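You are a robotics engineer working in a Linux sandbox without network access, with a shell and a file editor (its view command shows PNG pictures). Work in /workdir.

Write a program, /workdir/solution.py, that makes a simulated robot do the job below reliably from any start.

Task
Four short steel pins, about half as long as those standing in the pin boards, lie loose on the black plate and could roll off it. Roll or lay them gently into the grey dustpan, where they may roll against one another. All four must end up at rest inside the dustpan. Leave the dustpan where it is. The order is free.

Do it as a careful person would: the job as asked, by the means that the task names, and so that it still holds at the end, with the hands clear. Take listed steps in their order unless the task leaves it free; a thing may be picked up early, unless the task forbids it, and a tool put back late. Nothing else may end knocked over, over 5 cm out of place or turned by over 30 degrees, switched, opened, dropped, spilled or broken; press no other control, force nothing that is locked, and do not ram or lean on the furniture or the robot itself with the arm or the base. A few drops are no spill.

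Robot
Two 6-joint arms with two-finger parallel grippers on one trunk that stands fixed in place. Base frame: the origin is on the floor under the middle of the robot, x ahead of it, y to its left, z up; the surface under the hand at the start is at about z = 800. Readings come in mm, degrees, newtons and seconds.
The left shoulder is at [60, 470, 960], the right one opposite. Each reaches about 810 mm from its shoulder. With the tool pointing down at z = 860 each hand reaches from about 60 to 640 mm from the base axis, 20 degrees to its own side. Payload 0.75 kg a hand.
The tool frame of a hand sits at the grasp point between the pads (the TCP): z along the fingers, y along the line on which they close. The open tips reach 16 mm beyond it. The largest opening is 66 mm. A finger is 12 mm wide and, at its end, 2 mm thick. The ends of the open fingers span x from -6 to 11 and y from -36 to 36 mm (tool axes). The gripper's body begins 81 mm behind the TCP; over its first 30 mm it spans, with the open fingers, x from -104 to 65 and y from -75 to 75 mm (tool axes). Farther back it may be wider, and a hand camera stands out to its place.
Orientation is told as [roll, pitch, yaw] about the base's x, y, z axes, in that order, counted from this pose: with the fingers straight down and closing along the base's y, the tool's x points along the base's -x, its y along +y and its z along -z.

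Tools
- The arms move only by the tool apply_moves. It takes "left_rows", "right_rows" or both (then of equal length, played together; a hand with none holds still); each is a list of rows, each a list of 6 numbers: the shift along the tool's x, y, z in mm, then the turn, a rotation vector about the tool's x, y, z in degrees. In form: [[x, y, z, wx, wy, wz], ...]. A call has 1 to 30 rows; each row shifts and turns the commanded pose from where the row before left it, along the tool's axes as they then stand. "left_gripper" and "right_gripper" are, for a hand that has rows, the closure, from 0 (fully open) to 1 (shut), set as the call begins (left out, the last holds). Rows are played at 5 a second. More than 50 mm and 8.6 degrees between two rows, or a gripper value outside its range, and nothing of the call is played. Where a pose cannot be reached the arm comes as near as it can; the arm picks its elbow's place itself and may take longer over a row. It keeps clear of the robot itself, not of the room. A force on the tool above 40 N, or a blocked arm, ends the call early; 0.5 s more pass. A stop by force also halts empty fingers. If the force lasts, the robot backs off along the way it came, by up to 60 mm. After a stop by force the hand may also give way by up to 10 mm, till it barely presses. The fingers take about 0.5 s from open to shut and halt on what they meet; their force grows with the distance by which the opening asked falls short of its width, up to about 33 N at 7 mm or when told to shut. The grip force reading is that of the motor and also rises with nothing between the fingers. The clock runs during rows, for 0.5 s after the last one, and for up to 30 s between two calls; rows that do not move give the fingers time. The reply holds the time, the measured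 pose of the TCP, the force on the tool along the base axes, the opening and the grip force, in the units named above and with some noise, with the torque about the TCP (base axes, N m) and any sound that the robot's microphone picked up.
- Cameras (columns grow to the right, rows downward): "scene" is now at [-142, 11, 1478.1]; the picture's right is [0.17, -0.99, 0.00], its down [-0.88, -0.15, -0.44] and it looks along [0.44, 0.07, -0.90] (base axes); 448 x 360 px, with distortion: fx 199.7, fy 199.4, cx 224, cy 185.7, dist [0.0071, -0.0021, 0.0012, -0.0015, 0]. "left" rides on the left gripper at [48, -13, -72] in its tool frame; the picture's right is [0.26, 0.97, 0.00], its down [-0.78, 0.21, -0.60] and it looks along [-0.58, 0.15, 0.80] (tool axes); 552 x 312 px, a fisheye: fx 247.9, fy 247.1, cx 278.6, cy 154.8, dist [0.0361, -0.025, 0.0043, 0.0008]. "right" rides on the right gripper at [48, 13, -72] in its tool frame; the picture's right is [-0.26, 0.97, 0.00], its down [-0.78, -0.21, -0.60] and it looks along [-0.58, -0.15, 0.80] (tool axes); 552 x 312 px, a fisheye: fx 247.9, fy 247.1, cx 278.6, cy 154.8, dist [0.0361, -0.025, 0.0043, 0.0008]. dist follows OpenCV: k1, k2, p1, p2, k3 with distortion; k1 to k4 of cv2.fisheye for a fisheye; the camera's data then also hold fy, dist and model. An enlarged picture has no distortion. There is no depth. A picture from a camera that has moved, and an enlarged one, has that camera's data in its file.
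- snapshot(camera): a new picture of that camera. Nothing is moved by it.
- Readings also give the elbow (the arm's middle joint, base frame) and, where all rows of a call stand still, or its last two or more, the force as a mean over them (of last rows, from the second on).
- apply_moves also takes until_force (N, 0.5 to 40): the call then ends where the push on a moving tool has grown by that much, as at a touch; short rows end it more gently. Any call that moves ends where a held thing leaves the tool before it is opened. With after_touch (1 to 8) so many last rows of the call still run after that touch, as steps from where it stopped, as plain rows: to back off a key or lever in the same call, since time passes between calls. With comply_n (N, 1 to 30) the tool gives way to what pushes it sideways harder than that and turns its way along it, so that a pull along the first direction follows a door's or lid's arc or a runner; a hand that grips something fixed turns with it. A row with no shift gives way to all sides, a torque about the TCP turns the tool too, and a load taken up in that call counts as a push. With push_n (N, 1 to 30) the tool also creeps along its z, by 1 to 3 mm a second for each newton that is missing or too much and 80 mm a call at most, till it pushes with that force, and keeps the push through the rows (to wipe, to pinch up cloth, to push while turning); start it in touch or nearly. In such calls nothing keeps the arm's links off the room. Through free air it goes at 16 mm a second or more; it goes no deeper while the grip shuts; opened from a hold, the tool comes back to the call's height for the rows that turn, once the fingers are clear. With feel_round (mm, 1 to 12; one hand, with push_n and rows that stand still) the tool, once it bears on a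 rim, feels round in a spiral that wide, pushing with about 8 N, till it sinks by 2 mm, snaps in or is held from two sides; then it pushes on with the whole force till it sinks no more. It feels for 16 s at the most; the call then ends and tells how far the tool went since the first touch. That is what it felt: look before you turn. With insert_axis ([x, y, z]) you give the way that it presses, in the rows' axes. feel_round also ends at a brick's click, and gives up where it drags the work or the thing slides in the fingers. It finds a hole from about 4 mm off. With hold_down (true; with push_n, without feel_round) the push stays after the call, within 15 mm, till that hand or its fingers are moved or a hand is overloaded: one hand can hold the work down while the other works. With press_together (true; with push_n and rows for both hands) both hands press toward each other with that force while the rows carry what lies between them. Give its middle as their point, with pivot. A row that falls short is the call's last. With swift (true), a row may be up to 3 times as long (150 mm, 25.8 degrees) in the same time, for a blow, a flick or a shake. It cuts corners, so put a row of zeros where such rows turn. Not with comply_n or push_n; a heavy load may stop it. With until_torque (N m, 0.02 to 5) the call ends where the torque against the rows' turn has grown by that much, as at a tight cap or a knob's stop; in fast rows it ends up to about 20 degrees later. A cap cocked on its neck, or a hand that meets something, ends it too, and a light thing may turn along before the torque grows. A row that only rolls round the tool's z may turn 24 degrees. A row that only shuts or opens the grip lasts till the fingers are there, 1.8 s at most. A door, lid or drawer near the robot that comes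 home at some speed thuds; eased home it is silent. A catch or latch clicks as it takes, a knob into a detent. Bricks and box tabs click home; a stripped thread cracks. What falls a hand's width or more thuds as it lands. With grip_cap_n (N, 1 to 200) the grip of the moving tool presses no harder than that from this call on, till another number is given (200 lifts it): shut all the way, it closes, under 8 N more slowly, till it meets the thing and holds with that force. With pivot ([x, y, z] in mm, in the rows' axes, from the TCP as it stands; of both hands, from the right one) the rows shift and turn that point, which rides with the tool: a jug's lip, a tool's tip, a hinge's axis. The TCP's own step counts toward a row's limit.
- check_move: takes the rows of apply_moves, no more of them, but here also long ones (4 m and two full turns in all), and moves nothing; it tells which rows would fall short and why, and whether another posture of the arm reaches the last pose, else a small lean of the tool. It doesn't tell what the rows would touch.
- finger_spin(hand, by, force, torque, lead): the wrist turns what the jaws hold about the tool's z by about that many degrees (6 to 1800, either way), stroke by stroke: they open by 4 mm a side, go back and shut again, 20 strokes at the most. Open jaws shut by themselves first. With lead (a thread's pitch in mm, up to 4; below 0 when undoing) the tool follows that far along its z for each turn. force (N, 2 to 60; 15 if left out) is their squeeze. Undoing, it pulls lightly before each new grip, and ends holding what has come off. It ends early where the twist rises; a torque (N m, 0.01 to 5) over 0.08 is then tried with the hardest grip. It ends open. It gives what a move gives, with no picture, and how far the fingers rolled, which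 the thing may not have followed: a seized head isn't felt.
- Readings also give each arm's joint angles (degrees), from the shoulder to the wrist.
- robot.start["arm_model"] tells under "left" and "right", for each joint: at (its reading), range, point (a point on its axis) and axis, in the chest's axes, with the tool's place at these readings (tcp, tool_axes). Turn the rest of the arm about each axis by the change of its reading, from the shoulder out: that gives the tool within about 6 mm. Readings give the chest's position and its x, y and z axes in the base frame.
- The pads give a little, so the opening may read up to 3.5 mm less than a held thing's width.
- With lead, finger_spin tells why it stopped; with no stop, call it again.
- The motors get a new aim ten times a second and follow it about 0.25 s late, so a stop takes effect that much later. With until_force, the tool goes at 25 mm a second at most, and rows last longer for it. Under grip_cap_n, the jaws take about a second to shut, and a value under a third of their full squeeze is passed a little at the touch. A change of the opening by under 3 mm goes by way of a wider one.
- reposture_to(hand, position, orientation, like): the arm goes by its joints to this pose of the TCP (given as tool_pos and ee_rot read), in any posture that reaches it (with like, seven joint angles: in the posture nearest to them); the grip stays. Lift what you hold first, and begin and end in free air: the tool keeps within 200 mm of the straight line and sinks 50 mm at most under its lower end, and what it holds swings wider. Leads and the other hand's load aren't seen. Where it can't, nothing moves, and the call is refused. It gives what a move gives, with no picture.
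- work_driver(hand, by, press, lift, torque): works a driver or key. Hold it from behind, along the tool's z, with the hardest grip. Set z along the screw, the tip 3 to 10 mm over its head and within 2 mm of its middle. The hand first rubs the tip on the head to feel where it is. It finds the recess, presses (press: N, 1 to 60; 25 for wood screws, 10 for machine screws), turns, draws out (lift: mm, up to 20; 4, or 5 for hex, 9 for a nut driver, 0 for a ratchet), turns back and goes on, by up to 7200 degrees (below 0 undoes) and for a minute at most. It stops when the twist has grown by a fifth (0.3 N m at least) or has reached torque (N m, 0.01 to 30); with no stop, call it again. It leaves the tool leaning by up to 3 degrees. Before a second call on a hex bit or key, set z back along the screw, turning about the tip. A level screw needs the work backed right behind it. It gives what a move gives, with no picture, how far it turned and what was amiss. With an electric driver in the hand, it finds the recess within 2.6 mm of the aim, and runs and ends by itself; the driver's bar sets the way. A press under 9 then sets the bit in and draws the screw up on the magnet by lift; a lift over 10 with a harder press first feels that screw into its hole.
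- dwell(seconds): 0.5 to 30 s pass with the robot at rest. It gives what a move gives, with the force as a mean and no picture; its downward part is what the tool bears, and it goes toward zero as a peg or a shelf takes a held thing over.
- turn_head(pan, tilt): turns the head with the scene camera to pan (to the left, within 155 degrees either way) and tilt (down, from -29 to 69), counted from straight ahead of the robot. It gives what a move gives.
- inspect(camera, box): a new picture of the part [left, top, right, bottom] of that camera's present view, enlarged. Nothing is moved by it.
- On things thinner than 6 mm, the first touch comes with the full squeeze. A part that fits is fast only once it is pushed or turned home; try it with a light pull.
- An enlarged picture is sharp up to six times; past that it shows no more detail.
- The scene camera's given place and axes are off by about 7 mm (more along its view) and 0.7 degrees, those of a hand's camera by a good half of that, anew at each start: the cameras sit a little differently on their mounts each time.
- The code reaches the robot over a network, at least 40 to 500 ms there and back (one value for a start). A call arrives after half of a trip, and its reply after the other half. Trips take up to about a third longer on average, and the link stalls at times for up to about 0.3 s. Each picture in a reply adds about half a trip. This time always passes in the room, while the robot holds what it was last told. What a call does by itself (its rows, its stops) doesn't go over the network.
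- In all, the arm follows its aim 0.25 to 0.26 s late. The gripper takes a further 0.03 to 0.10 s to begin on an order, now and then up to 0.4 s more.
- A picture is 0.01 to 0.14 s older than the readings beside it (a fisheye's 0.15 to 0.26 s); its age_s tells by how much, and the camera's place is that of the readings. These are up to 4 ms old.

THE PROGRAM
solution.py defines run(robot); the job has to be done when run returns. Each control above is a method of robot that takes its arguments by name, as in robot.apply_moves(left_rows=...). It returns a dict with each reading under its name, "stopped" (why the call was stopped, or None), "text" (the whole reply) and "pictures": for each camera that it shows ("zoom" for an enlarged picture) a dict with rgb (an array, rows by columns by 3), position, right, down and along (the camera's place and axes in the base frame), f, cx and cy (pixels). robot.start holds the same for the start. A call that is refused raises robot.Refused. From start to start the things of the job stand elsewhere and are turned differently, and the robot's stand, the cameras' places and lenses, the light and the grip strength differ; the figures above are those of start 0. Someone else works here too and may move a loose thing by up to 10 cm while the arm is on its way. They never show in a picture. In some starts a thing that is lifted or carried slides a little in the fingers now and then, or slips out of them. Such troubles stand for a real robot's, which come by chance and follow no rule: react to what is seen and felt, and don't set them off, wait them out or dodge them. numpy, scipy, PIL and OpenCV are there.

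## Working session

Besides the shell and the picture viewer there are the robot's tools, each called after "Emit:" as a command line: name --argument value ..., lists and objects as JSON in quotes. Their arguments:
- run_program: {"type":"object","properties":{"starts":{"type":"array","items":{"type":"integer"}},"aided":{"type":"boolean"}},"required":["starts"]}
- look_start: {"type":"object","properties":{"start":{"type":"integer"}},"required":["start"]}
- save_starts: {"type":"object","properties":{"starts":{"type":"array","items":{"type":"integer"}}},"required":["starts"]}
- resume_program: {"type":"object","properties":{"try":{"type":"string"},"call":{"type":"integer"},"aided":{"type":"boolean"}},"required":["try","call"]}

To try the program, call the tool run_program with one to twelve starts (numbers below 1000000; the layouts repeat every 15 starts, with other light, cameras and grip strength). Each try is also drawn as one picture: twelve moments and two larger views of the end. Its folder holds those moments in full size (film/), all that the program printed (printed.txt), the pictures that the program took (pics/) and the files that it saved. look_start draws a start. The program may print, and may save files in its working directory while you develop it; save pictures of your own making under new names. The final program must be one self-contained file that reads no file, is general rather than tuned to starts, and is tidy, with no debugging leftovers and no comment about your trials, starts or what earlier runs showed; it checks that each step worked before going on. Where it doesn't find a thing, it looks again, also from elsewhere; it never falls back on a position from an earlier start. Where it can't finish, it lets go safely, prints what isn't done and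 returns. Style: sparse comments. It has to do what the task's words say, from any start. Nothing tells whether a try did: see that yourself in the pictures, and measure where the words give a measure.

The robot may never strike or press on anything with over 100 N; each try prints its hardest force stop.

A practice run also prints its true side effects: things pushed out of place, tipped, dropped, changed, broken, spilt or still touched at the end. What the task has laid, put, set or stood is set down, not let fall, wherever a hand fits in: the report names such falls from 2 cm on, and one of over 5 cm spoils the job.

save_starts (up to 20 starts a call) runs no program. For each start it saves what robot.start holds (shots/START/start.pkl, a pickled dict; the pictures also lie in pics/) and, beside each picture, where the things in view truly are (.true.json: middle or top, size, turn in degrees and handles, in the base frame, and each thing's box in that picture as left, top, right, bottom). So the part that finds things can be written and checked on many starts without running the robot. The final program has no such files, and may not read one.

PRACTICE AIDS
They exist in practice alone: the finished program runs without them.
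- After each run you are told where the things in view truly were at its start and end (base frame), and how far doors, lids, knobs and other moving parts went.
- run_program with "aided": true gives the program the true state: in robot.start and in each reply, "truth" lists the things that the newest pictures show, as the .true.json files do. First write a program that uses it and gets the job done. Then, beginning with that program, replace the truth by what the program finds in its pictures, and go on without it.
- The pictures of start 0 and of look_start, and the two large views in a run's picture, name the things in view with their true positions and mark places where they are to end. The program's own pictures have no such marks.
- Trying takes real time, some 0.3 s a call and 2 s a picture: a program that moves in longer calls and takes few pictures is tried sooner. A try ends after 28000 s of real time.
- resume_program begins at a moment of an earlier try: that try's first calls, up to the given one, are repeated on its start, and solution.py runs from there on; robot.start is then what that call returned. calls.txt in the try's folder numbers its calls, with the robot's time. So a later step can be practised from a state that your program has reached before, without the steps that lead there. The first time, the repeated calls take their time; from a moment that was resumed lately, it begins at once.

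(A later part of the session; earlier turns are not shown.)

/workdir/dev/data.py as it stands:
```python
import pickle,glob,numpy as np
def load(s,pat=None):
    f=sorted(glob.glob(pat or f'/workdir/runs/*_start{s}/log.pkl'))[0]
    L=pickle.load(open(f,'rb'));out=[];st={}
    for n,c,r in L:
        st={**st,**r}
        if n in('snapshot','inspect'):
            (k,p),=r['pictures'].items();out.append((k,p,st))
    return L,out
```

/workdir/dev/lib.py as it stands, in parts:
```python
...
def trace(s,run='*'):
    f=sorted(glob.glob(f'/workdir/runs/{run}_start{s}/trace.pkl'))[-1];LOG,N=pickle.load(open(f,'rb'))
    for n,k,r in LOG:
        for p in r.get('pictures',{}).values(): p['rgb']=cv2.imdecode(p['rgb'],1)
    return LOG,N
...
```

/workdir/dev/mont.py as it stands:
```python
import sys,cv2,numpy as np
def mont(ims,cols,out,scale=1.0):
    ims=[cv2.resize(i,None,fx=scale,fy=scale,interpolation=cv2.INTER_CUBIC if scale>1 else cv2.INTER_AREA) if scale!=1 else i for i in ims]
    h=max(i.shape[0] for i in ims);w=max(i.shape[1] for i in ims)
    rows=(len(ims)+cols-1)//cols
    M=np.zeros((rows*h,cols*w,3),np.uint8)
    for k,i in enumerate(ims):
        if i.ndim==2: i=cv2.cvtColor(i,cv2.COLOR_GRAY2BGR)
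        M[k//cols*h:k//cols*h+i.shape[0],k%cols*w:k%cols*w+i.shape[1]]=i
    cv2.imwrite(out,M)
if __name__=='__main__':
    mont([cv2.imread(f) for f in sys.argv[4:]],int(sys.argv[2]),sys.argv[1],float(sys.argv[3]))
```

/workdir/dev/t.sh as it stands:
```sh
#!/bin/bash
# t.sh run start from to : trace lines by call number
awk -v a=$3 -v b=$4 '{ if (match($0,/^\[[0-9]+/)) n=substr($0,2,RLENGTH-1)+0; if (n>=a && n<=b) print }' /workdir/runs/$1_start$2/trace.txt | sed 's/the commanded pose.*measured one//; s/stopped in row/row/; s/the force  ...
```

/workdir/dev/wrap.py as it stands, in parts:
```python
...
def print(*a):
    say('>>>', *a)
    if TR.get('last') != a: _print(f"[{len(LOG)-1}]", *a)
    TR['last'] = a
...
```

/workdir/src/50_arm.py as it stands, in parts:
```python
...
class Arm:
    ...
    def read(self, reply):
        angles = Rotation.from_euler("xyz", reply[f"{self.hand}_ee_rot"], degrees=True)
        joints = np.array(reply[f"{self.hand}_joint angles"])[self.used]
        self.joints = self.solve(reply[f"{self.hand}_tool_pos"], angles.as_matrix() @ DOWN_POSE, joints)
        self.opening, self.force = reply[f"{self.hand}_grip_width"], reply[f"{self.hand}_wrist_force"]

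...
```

```bash
cd /workdir; cat > dev/d3.py <<'E'
exec(open('dev/lib.py').read())
R=[]
for f in sorted(glob.glob(f'runs/{sys.argv[1]}_start*/trace.pkl')):
    run,s=f[5:8],int(f.split('start')[1].split('/')[0]);L,N=pickle.load(open(f,'rb'))
    for i,n in enumerate(N):
        if n['kind']=='picked':
            g=N[i-1];nxt=[m for m in N[i+1:] if m['kind'] in('carried','stop','survey')][0];h=g['hand']
            T=np.array([t['centre'] for t in n['truth'] if t['name'].startswith('short')]);p=g['pose']
            c=T[np.linalg.norm(T[:,:2]-p[:2],axis=1).argmin()];r=L[g['call']][2]
            tilt=''
            if nxt['kind']=='carried':
                tt=[t for t in nxt['truth'] if t['name'].startswith('short') and t['centre'][2]>822];tilt=tt[0]['tilt'] if tt else ''
            R.append((n['hold'][1][2],f"{run} {s} {h[0]} roll{p[4]:.0f} p{p[5]:.0f} w{g['w']} F{r[h+'_grasp_force']} zc{c[2]-800:.0f} "+(f"SLIP t{L[nxt['call']][2]['time']-r['time']:.1f}" if nxt['kind']!='carried' else f'tilt{tilt}')))
for d,t in sorted(R):
    if d>11.5 or 'SLIP' in t or (t[-2:].isdigit() and abs(int(t[-2:])-90)>2): print(f'{d:.1f}',t)
print(len(R),np.percentile([r[0] for r in R],[10,50,90]))
E
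python3 dev/d3.py '01[456]'; dev/t.sh 016 23 22 36 150 | sed 's/pan.*//'
```

```text
8.2 015 6 l roll0 p0 w21.5 F33.3 zc11 SLIP t4.6
8.3 016 23 l roll0 p18 w21.0 F31.8 zc11 SLIP t2.6
8.6 016 12 l roll-0 p26 w21.0 F27.7 zc11 SLIP t4.9
9.2 015 6 r roll-0 p33 w21.1 F33.2 zc11 SLIP t4.3
9.5 016 12 l roll-0 p26 w20.9 F28.3 zc12 SLIP t2.3
10.1 014 4 l roll-0 p11 w20.8 F32.7 zc11 SLIP t5.1
12.4 014 4 r roll-10 p33 w21.0 F33.2 zc11 tilt89
12.5 014 10 l roll10 p33 w21.0 F25.0 zc11 SLIP t2.5
12.8 016 23 r roll-10 p33 w21.1 F32.2 zc11 tilt88
13.3 014 0 l roll10 p33 w21.1 F33.4 zc11 tilt89
14.0 015 6 r roll-10 p33 w20.9 F32.7 zc11 tilt89
14.1 015 3 r roll10 p33 w21.0 F33.2 zc11 tilt90
14.2 016 14 r roll-10 p26 w21.4 F20.9 zc11 tilt88
14.6 015 3 r roll11 p33 w21.1 F32.7 zc11 tilt90
15.1 016 23 r roll-20 p33 w20.9 F31.5 zc11 tilt92
15.8 016 23 r roll-20 p33 w21.0 F32.4 zc11 tilt88
16.0 014 4 l roll-10 p18 w21.0 F33.2 zc11 tilt90
16.8 014 10 l roll20 p32 w21.1 F25.0 zc11 tilt85
17.6 014 4 l roll20 p26 w21.1 F33.1 zc11 tilt90
18.7 014 11 l roll20 p33 w20.8 F32.5 zc11 tilt89
18.9 014 10 l roll20 p32 w21.3 F25.5 zc11 tilt87
81 [ 8.2  9.3 14.2]
[22 38s] refind [350.9 259.5 1.2] exp [340.5 250. 0.8]
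[23 40s] move l [351.6 259.5 849.6 1.2 0. 18. ] err [ 0.8 -3.4 1.3 0.1 -0.4 0.5] F8 Fz7 w44.0 
[24 40s] refind [351.9 259.5 0.5] exp [350.9 259.5 1.2]
[25 42s] move l [351.6 259.5 849.6 0.5 0. 18. ] err [-0.2 -0.3 -1.1 0.1 -0.1 0. ] F9 Fz1 w44.0 
[26 42s] refind [351.9 259.5 0.2] exp [350.9 259.5 0.5]
[27 43s] move l [351.6 259.5 833.6 0.2 0. 18. ] err [ 0.6 -0.3 1.3 0. -0.1 -0.2] F9 Fz8 w44.0 
[28 45s] move l [351.6 259.5 824.6 0.2 0. 18. ] err [ 0.2 0.6 0.5 -0.2 0.1 0.2] F8 Fz8 w44.0 
[29 46s] move l [351.6 259.5 821.6 0.2 0. 18. ] err [-0.5 0.2 -0.9 -0.3 0. 0.1] F8 Fz7 w44.0 
[30 47s] move l [351.6 259.5 818.6 0.2 0. 18. ] err [-0.6 -0. 0.4 -0.4 -0.1 0.2] F10 Fz10 w44.0 
[31 48s] move l [351.6 259.5 815.6 0.2 0. 18. ] err [-0.4 -0.2 3.3 -0.5 -0.1 0.3] F18 Fz18 w43.5 
[31 48s] touch 1.3
[32 49s] move l [351.6 259.5 821.9 0.2 0. 18. ] err [-1.9 1.2 -1.9 -0.4 0.4 -0.4] F10 Fz-10 w44.1 
[33 49s] refind [353.4 259.5 0.2] exp [350.9 259.5 0.2]
[34 51s] grip 0 21.0 
[34 51s] PICKED [ 2.5 -0. 8.3] 
[35 53s] move l [350.7 260.3 839.7 -0.2 0.3 17.7] err [ 0.8 -0.3 2. 0.3 -0.4 0.5] F8 Fz-8 w0.0 
[36 54s] STOP row 1 (left hand): the held thing left the tool; [351.4 261.1 841.6 -0. 0.1 18. ] F [-3.9, 4.2, -1.1] st319 
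[36 54s] >>> Looking again: row 1 (left hand): the held thing left the tool; .
```

```bash
cd /workdir; cat dev/mk.sh; wc -l src/*.py; cat src/10_head.py src/20_view.py src/30_pan.py
```

```text
#!/bin/bash
cd /workdir; if [ "$1" = final ]; then cat src/*.py > solution.py; else cat src/*.py dev/wrap.py $2 > solution.py; fi; python3 -c "import solution"
   90 src/10_head.py
  100 src/20_view.py
   85 src/30_pan.py
  208 src/35_find.py
   81 src/40_hand.py
  199 src/50_arm.py
  270 src/60_plan.py
  238 src/70_job.py
 1271 total
"""Lay the four loose steel pins crosswise into the dustpan.

Lengths are in mm, angles in degrees. A thing on the plate has the pose (x, y, yaw). The
dustpan's frame has its origin in the middle of its floor, u toward the lip and v across.
A hand's pose is (x, y, z, yaw, roll, pitch): it rolls about the pin and pitches along it.
"""
import itertools
from collections import namedtuple
from contextlib import suppress
from functools import lru_cache
from types import SimpleNamespace

import cv2
import numpy as np
from scipy.ndimage import gaussian_filter1d, maximum_filter, maximum_filter1d, uniform_filter1d
from scipy.optimize import least_squares
from scipy.sparse import csr_matrix
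from scipy.sparse.csgraph import dijkstra
from scipy.spatial.transform import Rotation

PLATE_Z = 800.0
WORK_AREA = ((130, 760), (-620, 620))
PIN_COUNT = 4
PIN_R = 11.0
PIN_BUTT, PIN_SHOULDER, PIN_TIP = -78.0, 73.0, 91.0  # along the pin from its centre of mass
PAN_BACK, PAN_KNEE, PAN_RIDGE, PAN_NOSE, PAN_LIP = -82.0, -30.0, 88.0, 122.0, 133.5
PAN_HALF, PAN_WALL, PAN_FLOOR, PAN_COMB = 122.5, 46.0, 3.5, -68.0
LAY_PITCH, LAST_SLOT = 31.0, 48.0
HANDLE = np.array([[-76.0, 0, 42], [-200, 0, 52]])
HANDLE_R = 12.0
FULL_OPENING = 66.0
TIP_Z, WRIST = 16.0, 200.0  # fingertips beyond the TCP, wrist behind it
EASY_STRETCH, MOST_STRETCH, ARM_LENGTH = 535.0, 585.0, 606.0
SIDE = {"left": 1, "right": -1}
UP = np.array([0.0, 0, 1])
DOWN_POSE = np.diag([-1.0, 1, -1])


class Setback(Exception):
    """A step did not go as planned."""


class Stopped(Setback):
    """The robot ended a move early."""


def turn(vector):
    return cv2.Rodrigues(np.radians(np.asarray(vector, float)))[0]


def turn_vector(matrix):
    return Rotation.from_matrix(matrix).as_rotvec(degrees=True)


def unit(v):
    return v / np.linalg.norm(v, axis=-1, keepdims=True)


def heading(yaw):
    return np.stack([np.cos(np.radians(yaw)), np.sin(np.radians(yaw)), np.zeros(np.shape(yaw))], axis=-1)


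def bearing(vector):
    return np.degrees(np.arctan2(vector[..., 1], vector[..., 0]))


def wrap(angle, period=360):
    return (angle + period / 2) % period - period / 2


def to_base(pose, points):
    return np.asarray(points, float) @ turn([0, 0, pose[2]]).T + [pose[0], pose[1], PLATE_Z]


def to_local(pose, points):
    return (np.asarray(points, float) - [pose[0], pose[1], PLATE_Z]) @ turn([0, 0, pose[2]])


def line(a, b, step):
    """Points about a step apart between a and b."""
    a, b = np.asarray(a, float), np.asarray(b, float)
    n = max(1, round(np.linalg.norm(b - a) / step))
    return a + np.outer((np.arange(n) + 0.5) / n, b - a)


def segment_distance(points, a, b):
    t = np.clip((points - a) @ (b - a) / ((b - a) @ (b - a)), 0, 1)
    return np.linalg.norm(points - a - t[..., None] * (b - a), axis=-1)


class View:
    """A picture with its camera; `free` marks the pixels that show the room."""

    def __init__(self, picture):
        self.position = np.array(picture["position"], float)
        self.axes = np.array([picture[k] for k in ("right", "down", "along")], float).T
        self.focal = np.array([picture["f"], picture.get("fy", picture["f"])])
        self.centre = np.array([picture["cx"], picture["cy"]])
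        self.fisheye = picture["dist"][:4] if picture.get("model") == "fisheye" else None
        grey = cv2.GaussianBlur(np.asarray(picture["rgb"], np.float32).mean(axis=2), (0, 0), 0.8)
        self.level = np.log(grey + 12)
        self.free = np.ones(grey.shape, np.uint8)
        if self.fisheye is not None:
            rim = cv2.morphologyEx((grey < 3).astype(np.uint8), cv2.MORPH_OPEN, np.ones((5, 5)))
            self.free = 1 - cv2.dilate(rim, np.ones((9, 9)))

    def pixels(self, local):
        """Where points given in the camera's axes show."""
        if self.fisheye is None:
            return local[..., :2] / np.maximum(local[..., 2:], 1e-3) * self.focal + self.centre
        radius = np.maximum(np.hypot(local[..., 0], local[..., 1]), 1e-6)
        angle = np.minimum(np.arctan2(radius, local[..., 2]), 1.6)
        bent = angle * np.polyval([*self.fisheye[::-1], 1], angle ** 2)
        return local[..., :2] * (bent / radius)[..., None] * self.focal + self.centre

    def project(self, points):
        return self.pixels((points - self.position) @ self.axes)

    def sample(self, pixels):
        """Log brightness at these pixels, NaN where the room is not seen."""
        flat = np.clip(pixels, -1e4, 1e4).reshape(-1, 2).astype(np.float32)
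        n = len(flat)
        grid = np.resize(flat, (n // 1000 + 1, 1000, 2))
        level = cv2.remap(self.level, grid, None, cv2.INTER_LINEAR, borderMode=cv2.BORDER_REPLICATE)
        level[cv2.remap(self.free, grid, None, cv2.INTER_NEAREST) == 0] = np.nan
        return level.ravel()[:n].reshape(pixels.shape[:-1])

    def at(self, points):
        return self.sample(self.project(points))

    def hide(self, points, margin):
        """Mask the outline of a convex body."""
        hull = cv2.convexHull(np.clip(self.project(points), -2e3, 2e3).astype(np.int32))
        cv2.fillConvexPoly(self.free, hull, 0)
        cv2.polylines(self.free, [hull], True, 0, 2 * margin)


def mean_seen(values, axis=-1, least=1):
    seen = np.isfinite(values)
    count = seen.sum(axis=axis)
    return np.where(count >= least, np.where(seen, values, 0).sum(axis=axis) / np.maximum(count, 1), np.nan)


def find_steps(view, pixels, normals, reach):
    """How far along its normal each pixel's bright-to-dark step lies, and how strong it is."""
    shifts = np.arange(-reach - 1.5, reach + 2, 0.5)
    profile = view.sample(pixels[:, None] + shifts[:, None] * normals[:, None])
    ratio = np.nan_to_num(profile[:, :-4] - profile[:, 4:], nan=0)
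    step = np.nan_to_num(np.exp(profile[:, :-4]) - np.exp(profile[:, 4:]), nan=0)
    shifts, rows = shifts[2:-2], np.arange(len(step))
    best = 1 + np.argmax((np.minimum(step, 200 * ratio) * np.exp(-0.5 * (shifts / reach) ** 2))[:, 1:-1], axis=1)
    before, peak, after = (step[rows, best + k] for k in (-1, 0, 1))
    fine = np.clip((before - after) / np.minimum(2 * (before - 2 * peak + after), -1e-6), -1, 1)
    seen = np.isfinite(profile[:, profile.shape[1] // 2])
    return shifts[best] + 0.5 * fine, np.where(seen, ratio[rows, best], np.nan)


def fit_outline(view, outline, place, guess, spread, reaches, start=None, least_step=0.12):
    """Fit parameters so that a model's outline lies on the picture's edges.

    outline(x) gives model points and their dark-side neighbours, place(x, points) their pixels.
    Returns the parameters, the share of visible points that found an edge, and their count.
    """
    x = np.array(guess if start is None else start, float)
    share, count = 0.0, 0
    for reach in reaches:
        points, beside = outline(x)
        pixels = place(x, points)
        normals = unit(place(x, beside) - pixels + 1e-9)
        shift, strength = find_steps(view, pixels, normals, reach)
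        good = np.nan_to_num(strength) > least_step
        if good.sum() < 8:
            return x, 0.0, 0
        target = (pixels + shift[:, None] * normals)[good]
        weight = np.minimum(strength[good] / 0.3, 1)

        def misses(p):
            return ((place(p, points[good]) - target) * normals[good]).sum(axis=1)

        for _ in range(3):
            miss = misses(x)
            slope = np.stack([(misses(x + 0.01 * d) - miss) / 0.01 for d in np.eye(len(x))], axis=1)
            w = weight / (1 + (miss / (0.3 * reach)) ** 2) / 3
            prior = 1 / np.square(spread)
            x -= np.linalg.solve(slope.T * w @ slope + np.diag(prior), slope.T * w @ miss + prior * (x - guess))
        count = int((np.abs(misses(x)) < 1.5).sum())
        share = count / np.isfinite(strength).sum()
    return x, share, count


def side_wall(v):
    return [(PAN_BACK, v, 0), (PAN_BACK, v, PAN_WALL), (PAN_KNEE, v, PAN_WALL), (PAN_NOSE, v, 3), (PAN_NOSE, v, 0)]


def across_pan(u0, z0, u1, z1):
    return [(u0, -PAN_HALF, z0), (u0, PAN_HALF, z0), (u1, PAN_HALF, z1), (u1, -PAN_HALF, z1)]


# Faces with their shade: 2 is the bright plastic, 1 the rubber lip, 0 the plate around them.
PAN_FACES = [(np.array(face, float), shade) for face, shade in [
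    (side_wall(PAN_HALF), 2), (side_wall(-PAN_HALF), 2), (across_pan(PAN_BACK, 0, PAN_BACK, PAN_WALL), 2),
    (across_pan(PAN_BACK, PAN_FLOOR, PAN_RIDGE, 5), 2), (across_pan(PAN_RIDGE, 5, PAN_LIP, 0.5), 1)]]


def pan_shade(eye, points):
    """The shade seen along the rays from eye through points (dustpan frame); -1 on the handle."""
    rays = unit(points - eye)
    depth = np.full(rays.shape[:-1], np.inf)
    shades = np.zeros(rays.shape[:-1], int)
    for face, shade in PAN_FACES:
        sides = np.roll(face, -1, axis=0) - face
        normal = np.cross(sides[0], sides[1])
        distance = (face[0] - eye) @ normal / (rays @ normal + 1e-9)
        inward = np.cross(normal, sides)
        hits = eye + distance[..., None] * rays
        inside = (hits @ inward.T >= (face * inward).sum(axis=1)).all(axis=-1) & (distance > 0) & (distance < depth)
        depth[inside], shades[inside] = distance[inside], shade
    spine = line(*HANDLE, 8) - eye
    shades[((spine ** 2).sum(axis=1) - (rays @ spine.T) ** 2).min(axis=-1) < (HANDLE_R + 3) ** 2] = -1
    return shades


def pan_outline(eye):
    """Points on the dustpan's bright-to-dark edges as seen from eye, and their dark neighbours."""
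    edges = [(face[i - 1], face[i]) for face, _ in PAN_FACES[:2] for i in (1, 2, 3, 0)]
    edges += [PAN_FACES[2][0][:2], PAN_FACES[2][0][2:], PAN_FACES[4][0][:2], PAN_FACES[4][0][2:]]
    runs = [line(a, b, 5) for a, b in edges]
    points = np.vstack(runs)
    aside = np.vstack([unit(np.cross(run - eye, b - a)) for run, (a, b) in zip(runs, edges)])
    one, other = pan_shade(eye, points + 1.5 * aside), pan_shade(eye, points - 1.5 * aside)
    keep = (one != other) & (one >= 0) & (other >= 0)
    return points[keep], (points + np.sign(other - one)[:, None] * aside)[keep]


def slide_outline(view, pixels, normals, reach, twists):
    """The picture shift and twist (about the outline's middle) that best lays it on edges."""
    step = max(2, reach / 14)
    grid = np.arange(-reach, reach + 0.1, step)
    shifts = np.stack(np.meshgrid(grid, grid), axis=-1).reshape(-1, 1, 2)
    middle = pixels.mean(axis=0)
    best = (-np.inf, pixels)
    for twist in twists:
        spin = turn([0, 0, twist])[:2, :2].T
        moved, out = (pixels - middle) @ spin + middle + shifts, 1.3 * step * normals @ spin
        score = np.nansum(np.tanh(2 * (view.sample(moved - out) - view.sample(moved + out))), axis=1)
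        if score.max() > best[0]:
            best = (score.max(), moved[score.argmax()])
    return best[1]


def fit_pan(view, pose, spread, reach, twists, pivot=None):
    """Fit the dustpan's pose and, about pivot, a rise and tilt of the camera.

    Returns [x, y, yaw, rise, tilt x, tilt y], the share of matched edge points and their count.
    """
    pivot = view.position if pivot is None else pivot

    def local_eye(x):
        return to_local(x, turn([x[4], x[5], 0]) @ (view.position - pivot) + pivot + x[3] * UP)

    def place(x, points):
        return view.project((to_base(x, points) - pivot - x[3] * UP) @ turn([x[4], x[5], 0]) + pivot)

    guess = np.array([*pose, 0, 0, 0], float)
    points, beside = (p[::2] for p in pan_outline(local_eye(guess)))
    pixels = place(guess, points)
    near = (np.abs(pixels - view.centre) < view.centre + reach).all(axis=1)
    if near.sum() < 10:
        return guess, 0.0, 0
    points, pixels, normals = points[near], pixels[near], unit(place(guess, beside[near]) - pixels[near])
    slid = slide_outline(view, pixels, normals, reach, twists)
    start = least_squares(lambda x: np.r_[(place(x, points) - slid).ravel() / 15, (x - guess) / spread], guess).x
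    return fit_outline(view, lambda x: pan_outline(local_eye(x)), place, guess, spread, (10, 7, 5, 3, 2), start=start)
```

```bash
cd /workdir; cat src/35_find.py src/40_hand.py
```

```text
def plate_grid(z, step):
    xs, ys = (np.arange(*limits, step) for limits in WORK_AREA)
    return np.stack([*np.meshgrid(xs, ys, indexing="ij"), np.full((len(xs), len(ys)), z)], axis=-1)


def top_view(views, grid):
    """How much brighter than the plate these views show the grid's points."""
    levels = [view.at(grid) for view in views]
    return mean_seen(np.array([level - np.nanpercentile(level, 35) for level in levels]), axis=0)


class Chart(View):
    """What a camera sees of steel (0 to 1), laid out on a level grid at the height of a pin's axis."""
    STEP = 1.25

    def __init__(self, position, steel):
        self.position = position
        self.level, self.free = np.nan_to_num(steel).astype(np.float32), np.isfinite(steel).astype(np.uint8)

    def project(self, points):
        rays = points - self.position
        spots = self.position + rays * (PLATE_Z + PIN_R - self.position[2]) / rays[..., 2:]
        return (spots[..., :2] - np.min(WORK_AREA, axis=1))[..., ::-1] / self.STEP

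    def without(self, pins):
        """The chart with these pins painted over."""
        chart = Chart(self.position, np.where(self.free, self.level, np.nan))
        ring = heading(np.arange(0, 360, 30))[:, [2, 0, 1]] * PIN_R + PIN_R * UP
        for pin in pins:
            chart.hide(to_base(pin, np.vstack([ring + [PIN_BUTT, 0, 0], ring + [PIN_TIP, 0, 0]])), 0)
        return Chart(self.position, np.where(self.free, chart.level * chart.free, np.nan))


def match_turned(image, step, radius, weights, yaws):
    """Correlate an image with the template weights(u, v, yaw); the best score and its yaw."""
    span = np.arange(-(radius // step), radius // step + 1) * step
    x, y = np.meshgrid(span, span, indexing="ij")
    image = np.nan_to_num(image).astype(np.float32)
    best, best_yaw = np.full(image.shape, -np.inf, np.float32), np.zeros(image.shape)
    for yaw in yaws:
        c, s, _ = heading(yaw)
        kernel = weights(c * x + s * y, c * y - s * x, yaw).astype(np.float32)
        score = cv2.filter2D(image, -1, kernel / np.abs(kernel).sum(), borderType=cv2.BORDER_CONSTANT)
        best_yaw[score > best] = yaw
        best = np.maximum(best, score)
    return best, best_yaw


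def pan_guesses(views):
    """The likeliest rough poses of the dustpan."""
    def template(u, v, yaw):
        eye = to_local([*np.mean(WORK_AREA, axis=1), yaw], views[0].position)
        shade = pan_shade(eye, np.dstack([u, v, 0 * u]))
        bright = np.isin(shade, (-1, 2)).astype(np.uint8)
        inner, outer = cv2.erode(bright, np.ones((7, 7))), cv2.dilate(bright, np.ones((7, 7)))
        return np.select([inner > 0, bright > 0, outer > 0], [0.3, 1, -1], 0)

    grid = plate_grid(PLATE_Z, 6)
    bright = np.clip((top_view(views, grid) - 0.4) / 0.5, 0, 1) - 0.5
    score, yaws = match_turned(bright, 6, 260, template, range(0, 360, 6))
    for _ in range(3):
        at = np.unravel_index(score.argmax(), score.shape)
        score[np.linalg.norm(grid - grid[at], axis=-1) < 60] = -np.inf
        yield np.array([*grid[at][:2], wrap(yaws[at])])


def pin_template(u, v, _):
    body = (np.abs(u) < 74) & (np.abs(v) < 8)
    flanks = (np.abs(u) < 74) & (np.abs(v) > 11) & (np.abs(v) < 17)
    ends = (np.abs(u) > 84) & (np.abs(u) < 100) & (np.abs(v) < 11)
    return 1.0 * body - 1.0 * flanks - 0.7 * ends


def pin_probes():
    """Rows of place along a pin, offset across it, reach of the end's rim, and weight (+ on the pin)."""
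    rows = [(s, t, 0, w) for s in np.linspace(PIN_BUTT + 8, PIN_SHOULDER - 3, 21)
            for t, w in ((0, 1), (5, 1), (8.5, 1), (12.5, -1.5), (15, -1))]
    rows += [(PIN_BUTT + d, t, 4, np.sign(d) * 2) for d in (-9, -6, -3, 3, 6) for t in (0, 4)]
    rows += [(PIN_SHOULDER + d, 8.5, 7, -np.sign(d) * 2) for d in (-5, -2, 2, 5, 8, 11)]
    rows += [(PIN_TIP + d, t, 5, -np.sign(d) * 2) for d in (-10, -6, -3, 3, 6) for t in (0, 3)]
    return np.array(sorted({(s, sign * t, rim, w) for s, t, rim, w in rows for sign in (1, -1)}))


PIN_PROBES = pin_probes()


def pin_points(eye, centres, axes):
    """The probes of pins with these centres and axes, laid out square to the view from eye."""
    s, t, rim, _ = PIN_PROBES.T
    along = ((centres - eye) * axes).sum(axis=1, keepdims=True)
    normal = np.cross(axes, centres - eye)
    distance = np.linalg.norm(normal, axis=1, keepdims=True)
    s = s + np.sign(s) * rim * np.abs(along + s) / distance
    return centres[:, None] + s[..., None] * axes[:, None] + t[:, None] * (normal / distance)[:, None]


def lying(poses, height=PIN_R):
    poses = np.atleast_2d(poses)
    return np.c_[poses[:, :2], np.full(len(poses), PLATE_Z + height)], heading(poses[:, 2])


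def climb(score, start, steps, first):
    """Maximise score (of many rows at once) on ever finer grids; the first has these counts a side."""
    best, steps = np.array(start, float), np.array(steps, float)
    for counts in (first, *[[2] * len(first)] * 3):
        rows = best + steps * np.array(list(itertools.product(*(range(-n, n + 1) for n in counts))))
        best = rows[np.argmax(score(rows) - 2e-4 * np.abs((rows - start) / steps).sum(axis=1))]
        steps = steps / 2
    return best


def fit_pin(view, pose, counts, height=PIN_R):
    """Fit a lying pin near pose in a view of steel. Returns its pose, its score (up to 1) and the share in sight."""
    frame = turn([0, 0, pose[2]]).T
    weights = PIN_PROBES[:, 3] / np.abs(PIN_PROBES[:, 3]).sum()

    def rate(moves):
        steel = view.at(pin_points(view.position, *lying(pose + moves @ frame, height)))
        seen = np.isfinite(steel) @ np.abs(weights)
        return np.nan_to_num(2 * steel - 1) @ weights / (seen + 0.1), seen

    move = climb(lambda moves: rate(moves)[0], np.zeros(3), (4, 3, 2), counts)
    return pose + move @ frame, *np.ravel(rate(move[None]))


def steel_on_plate(brightness):
    return np.clip((brightness - 0.2) / 0.35, 0, 1)


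def pin_ends(pose, height=PIN_R):
    return to_base(pose, [[PIN_BUTT + 5, 0, height], [PIN_TIP - 5, 0, height]])


def box(low, high):
    return np.array(list(itertools.product(*zip(low, high))), float)


def chart_plate(views, pan):
    """A chart of the plate, without the dustpan and the large bright things that border on the plate."""
    chart = Chart(views[0].position, steel_on_plate(top_view(views, plate_grid(PLATE_Z + PIN_R, Chart.STEP))))
    chart.hide(to_base(pan, np.vstack([face for face, _ in PAN_FACES])), 1)
    chart.hide(to_base(pan, np.vstack([box(end - HANDLE_R, end + HANDLE_R) for end in HANDLE])), 1)
    _, labels, stats, _ = cv2.connectedComponentsWithStats((chart.level > 0.4) * chart.free)
    large = stats[:, 2:4].max(axis=1) * Chart.STEP > 360
    large[labels[[0, -1]]] = True
    large[0] = False
    chart.level[large[labels]] = 0
    return chart


def pins_on_plate(chart):
    """The poses of the pins in a chart. Each one found is masked, so that those that touch it stand out."""
    grid = plate_grid(PLATE_Z + PIN_R, 2.5)
    found = []
    for _ in range(8):
        rest = chart.without(found)
        match, yaws = match_turned(rest.at(grid) - 0.5, 2.5, 102, pin_template, range(0, 180, 4))
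        at = np.unravel_index(match.argmax(), match.shape)
        if match[at] < 0.15:
            break
        fits = [fit_pin(rest, np.array([*grid[at][:2], yaws[at] + flip]), (5, 1, 1)) for flip in (0, 180)]
        found.append(max(fits, key=lambda fit: fit[1])[0])
    fits = [fit_pin(chart.without(found[:i] + found[i + 1:]), pose, (2, 1, 1)) for i, pose in enumerate(found)]
    return [pose for pose, score, seen in sorted(fits, key=lambda fit: -fit[1]) if score > 0.64 and seen > 0.4]


def overlap(pin, other):
    gaps = segment_distance(line(*pin_ends(pin), 10), *pin_ends(other))
    return gaps.min() < PIN_R or np.median(gaps) < 17


def pins_in_pan(now, empty):
    """The pins on the dustpan's floor and lip. Against its empty look, each is a highlight between dark rims."""
    along, across = np.meshgrid(np.arange(-200, 201, 8.0), np.arange(-160, 161.0), indexing="ij")
    eye, height = to_local(now.pan, now.view.position), PAN_FLOOR + PIN_R + 4
    candidates = []
    for yaw in range(0, 180, 3):
        points = np.dstack([along, across, 0 * along]) @ turn([0, 0, yaw]).T + [25, 0, height]
        beyond = points + (points - eye) * height / (eye[2] - height)
        inside = (points[..., 0] > PAN_BACK + 6) & (beyond[..., 0] < PAN_LIP) & (np.abs(points[..., 1]) < PAN_HALF - 12)
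        change = now.view.at(to_base(now.pan, points)) - empty.view.at(to_base(empty.pan, points))
        change = gaussian_filter1d(np.nan_to_num(change - np.nanmedian(change)), 0.7, axis=0)
        slope = np.gradient(change, axis=1)
        rims = np.minimum(maximum_filter1d(slope, 11, origin=5), maximum_filter1d(-slope, 11, origin=-5))
        bright = np.clip(1 + maximum_filter1d(change, 7) / 0.4, 0, 1)
        shine = np.tanh(np.maximum(rims - 0.012, 0) / 0.04) * bright * inside
        score = gaussian_filter1d(uniform_filter1d(shine, 19, axis=0, mode="constant"), 3.5)
        for at in zip(*np.nonzero((score == maximum_filter(score, (9, 11))) & (score > 0.36))):
            candidates.append((score[at], np.array([*to_base(now.pan, points[at])[:2], now.pan[2] + yaw])))
    pins = []
    for _, pin in sorted(candidates, key=lambda candidate: -candidate[0]):
        if not any(overlap(pin, other) for other in pins):
            pins.append(pin)
    return pins


def refind_pin(view, pose, height):
    """A pin's pose in a close view, or None if it does not lie near pose."""
    around = [(s, t, PIN_R) for s in range(-80, 121, 10) for t in range(-90, 91, 6)]
    levels = view.at(to_base(pose, around))
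    if np.isfinite(levels).sum() < 20:
        return None
    view.level = steel_on_plate(view.level - np.nanpercentile(levels, 30))
    found, score, seen = fit_pin(view, pose, (26, 6, 3), height)
    along, across, _ = np.abs(to_local(pose, to_base(found, [0, 0, 0])))
    return found if seen > 0.3 and score > 0.35 and along < 38 and across < 22 else None


# Cross sections of a finger: z, its x range, and its inner and outer face beyond the opening.
FINGER = np.array([[16, -2.3, 7.7, 0, 1.6], [-37, -23, 18, 6, 25.6], [-51, -28, 28, 6, 26], [-76, -21, 21, 6, 26]])
BODY_CORNERS = np.array([*itertools.product((-20, 20), (-75, -40, 40, 75), (-76,)),
                         *itertools.product((66,), (-24, 0, 24), (-70, -92)),
                         *itertools.product((-104,), (-21, 21), (-95,))], float)


def finger_corners(opening, side, sections=FINGER):
    return np.array([(x, side * (opening / 2 + y), s[0]) for s in sections for x in s[1:3] for y in s[3:5]])


def finger_sections(zs):
    return np.array([[np.interp(-z, -FINGER[:, 0], column) for column in FINGER.T] for z in zs])


def finger_outline(eye, opening):
    """Points on the silhouette of both fingertips as seen from eye, and their inner neighbours."""
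    points, beside = [], []
    for side in (1, -1):
        corners = finger_corners(opening, side, finger_sections([TIP_Z, -20]))
        ahead = unit(corners.mean(axis=0) - eye)
        flat = ((corners - eye) / ((corners - eye) @ ahead)[:, None])[:, :2]
        ring = cv2.convexHull(flat.astype(np.float32), returnPoints=False).ravel()
        for a, b in zip(corners[ring], corners[np.roll(ring, 1)]):
            if max(a[2], b[2]) > 0:
                run = line(a, b, 1.0)
                aside = unit(np.cross(a - eye, b - eye))
                points.append(run)
                beside.append(run + aside * np.sign((corners.mean(axis=0) - a) @ aside))
    return np.vstack(points), np.vstack(beside)


@lru_cache
def hand_points(opening):
    """Points on the fingers and on the hand's body, in the tool frame."""
    sections = finger_sections(np.r_[TIP_Z, 13, np.arange(10, -76, -6)])
    fingers = [(x, side * (opening / 2 + y), z) for z, x0, x1, *ys in sections
               for x in (x0, (x0 + x1) / 2, x1) for y in ys for side in (1, -1)]
    rail = itertools.product((-20, 0, 20), range(-75, 76, 10), (-76,))
    top = itertools.product((-35, 35), range(-75, 76, 10), (-97,))
    camera = itertools.product((44, 55, 66), (-24, -12, 0, 12, 24), (-70, -92))
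    spare = itertools.product((-104, -82, -60), (-21, -7, 7, 21), (-95, -118, -140))
    return np.array(fingers), np.array([*rail, *top, *camera, *spare], float)


def tool_axes(pose):
    return Rotation.from_euler("ZXY", pose[..., 3:] * [1, 1, -1], degrees=True).as_matrix() @ DOWN_POSE


def on_tool(pose, points):
    return points @ tool_axes(pose).T + pose[:3]


def shifted(pose, shift):
    return pose + np.r_[shift, 0, 0, 0]


def backed_off(pose, distance):
    """The pose drawn back from a pin, square to it and along the fingers."""
    return shifted(pose, distance * turn([0, 0, pose[3]]) @ turn([pose[4], 0, 0]) @ UP)


def withdrawn(pose, rise):
    """The pose drawn straight back along the fingers till it is that much higher."""
    fingers = tool_axes(pose)[:, 2]
    return shifted(pose, fingers * rise / fingers[2])


def moved_with(pose, old, new):
    """Where a pin's or a hand's pose goes when it moves along with a thing from old to new."""
    x, y, _ = to_base(new, to_local(old, [*pose[:2], 0]))
    moved = np.r_[x, y, pose[2:]]
    moved[2 if len(pose) == 3 else 3] += wrap(new[2] - old[2])
    return moved


def between(a, b, step):
    n = int(np.ceil(max(np.linalg.norm(b[:3] - a[:3]) / step, np.linalg.norm(b[3:] - a[3:]) / 6, 1)))
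    return np.linspace(a, b, n + 1)[1:]
```

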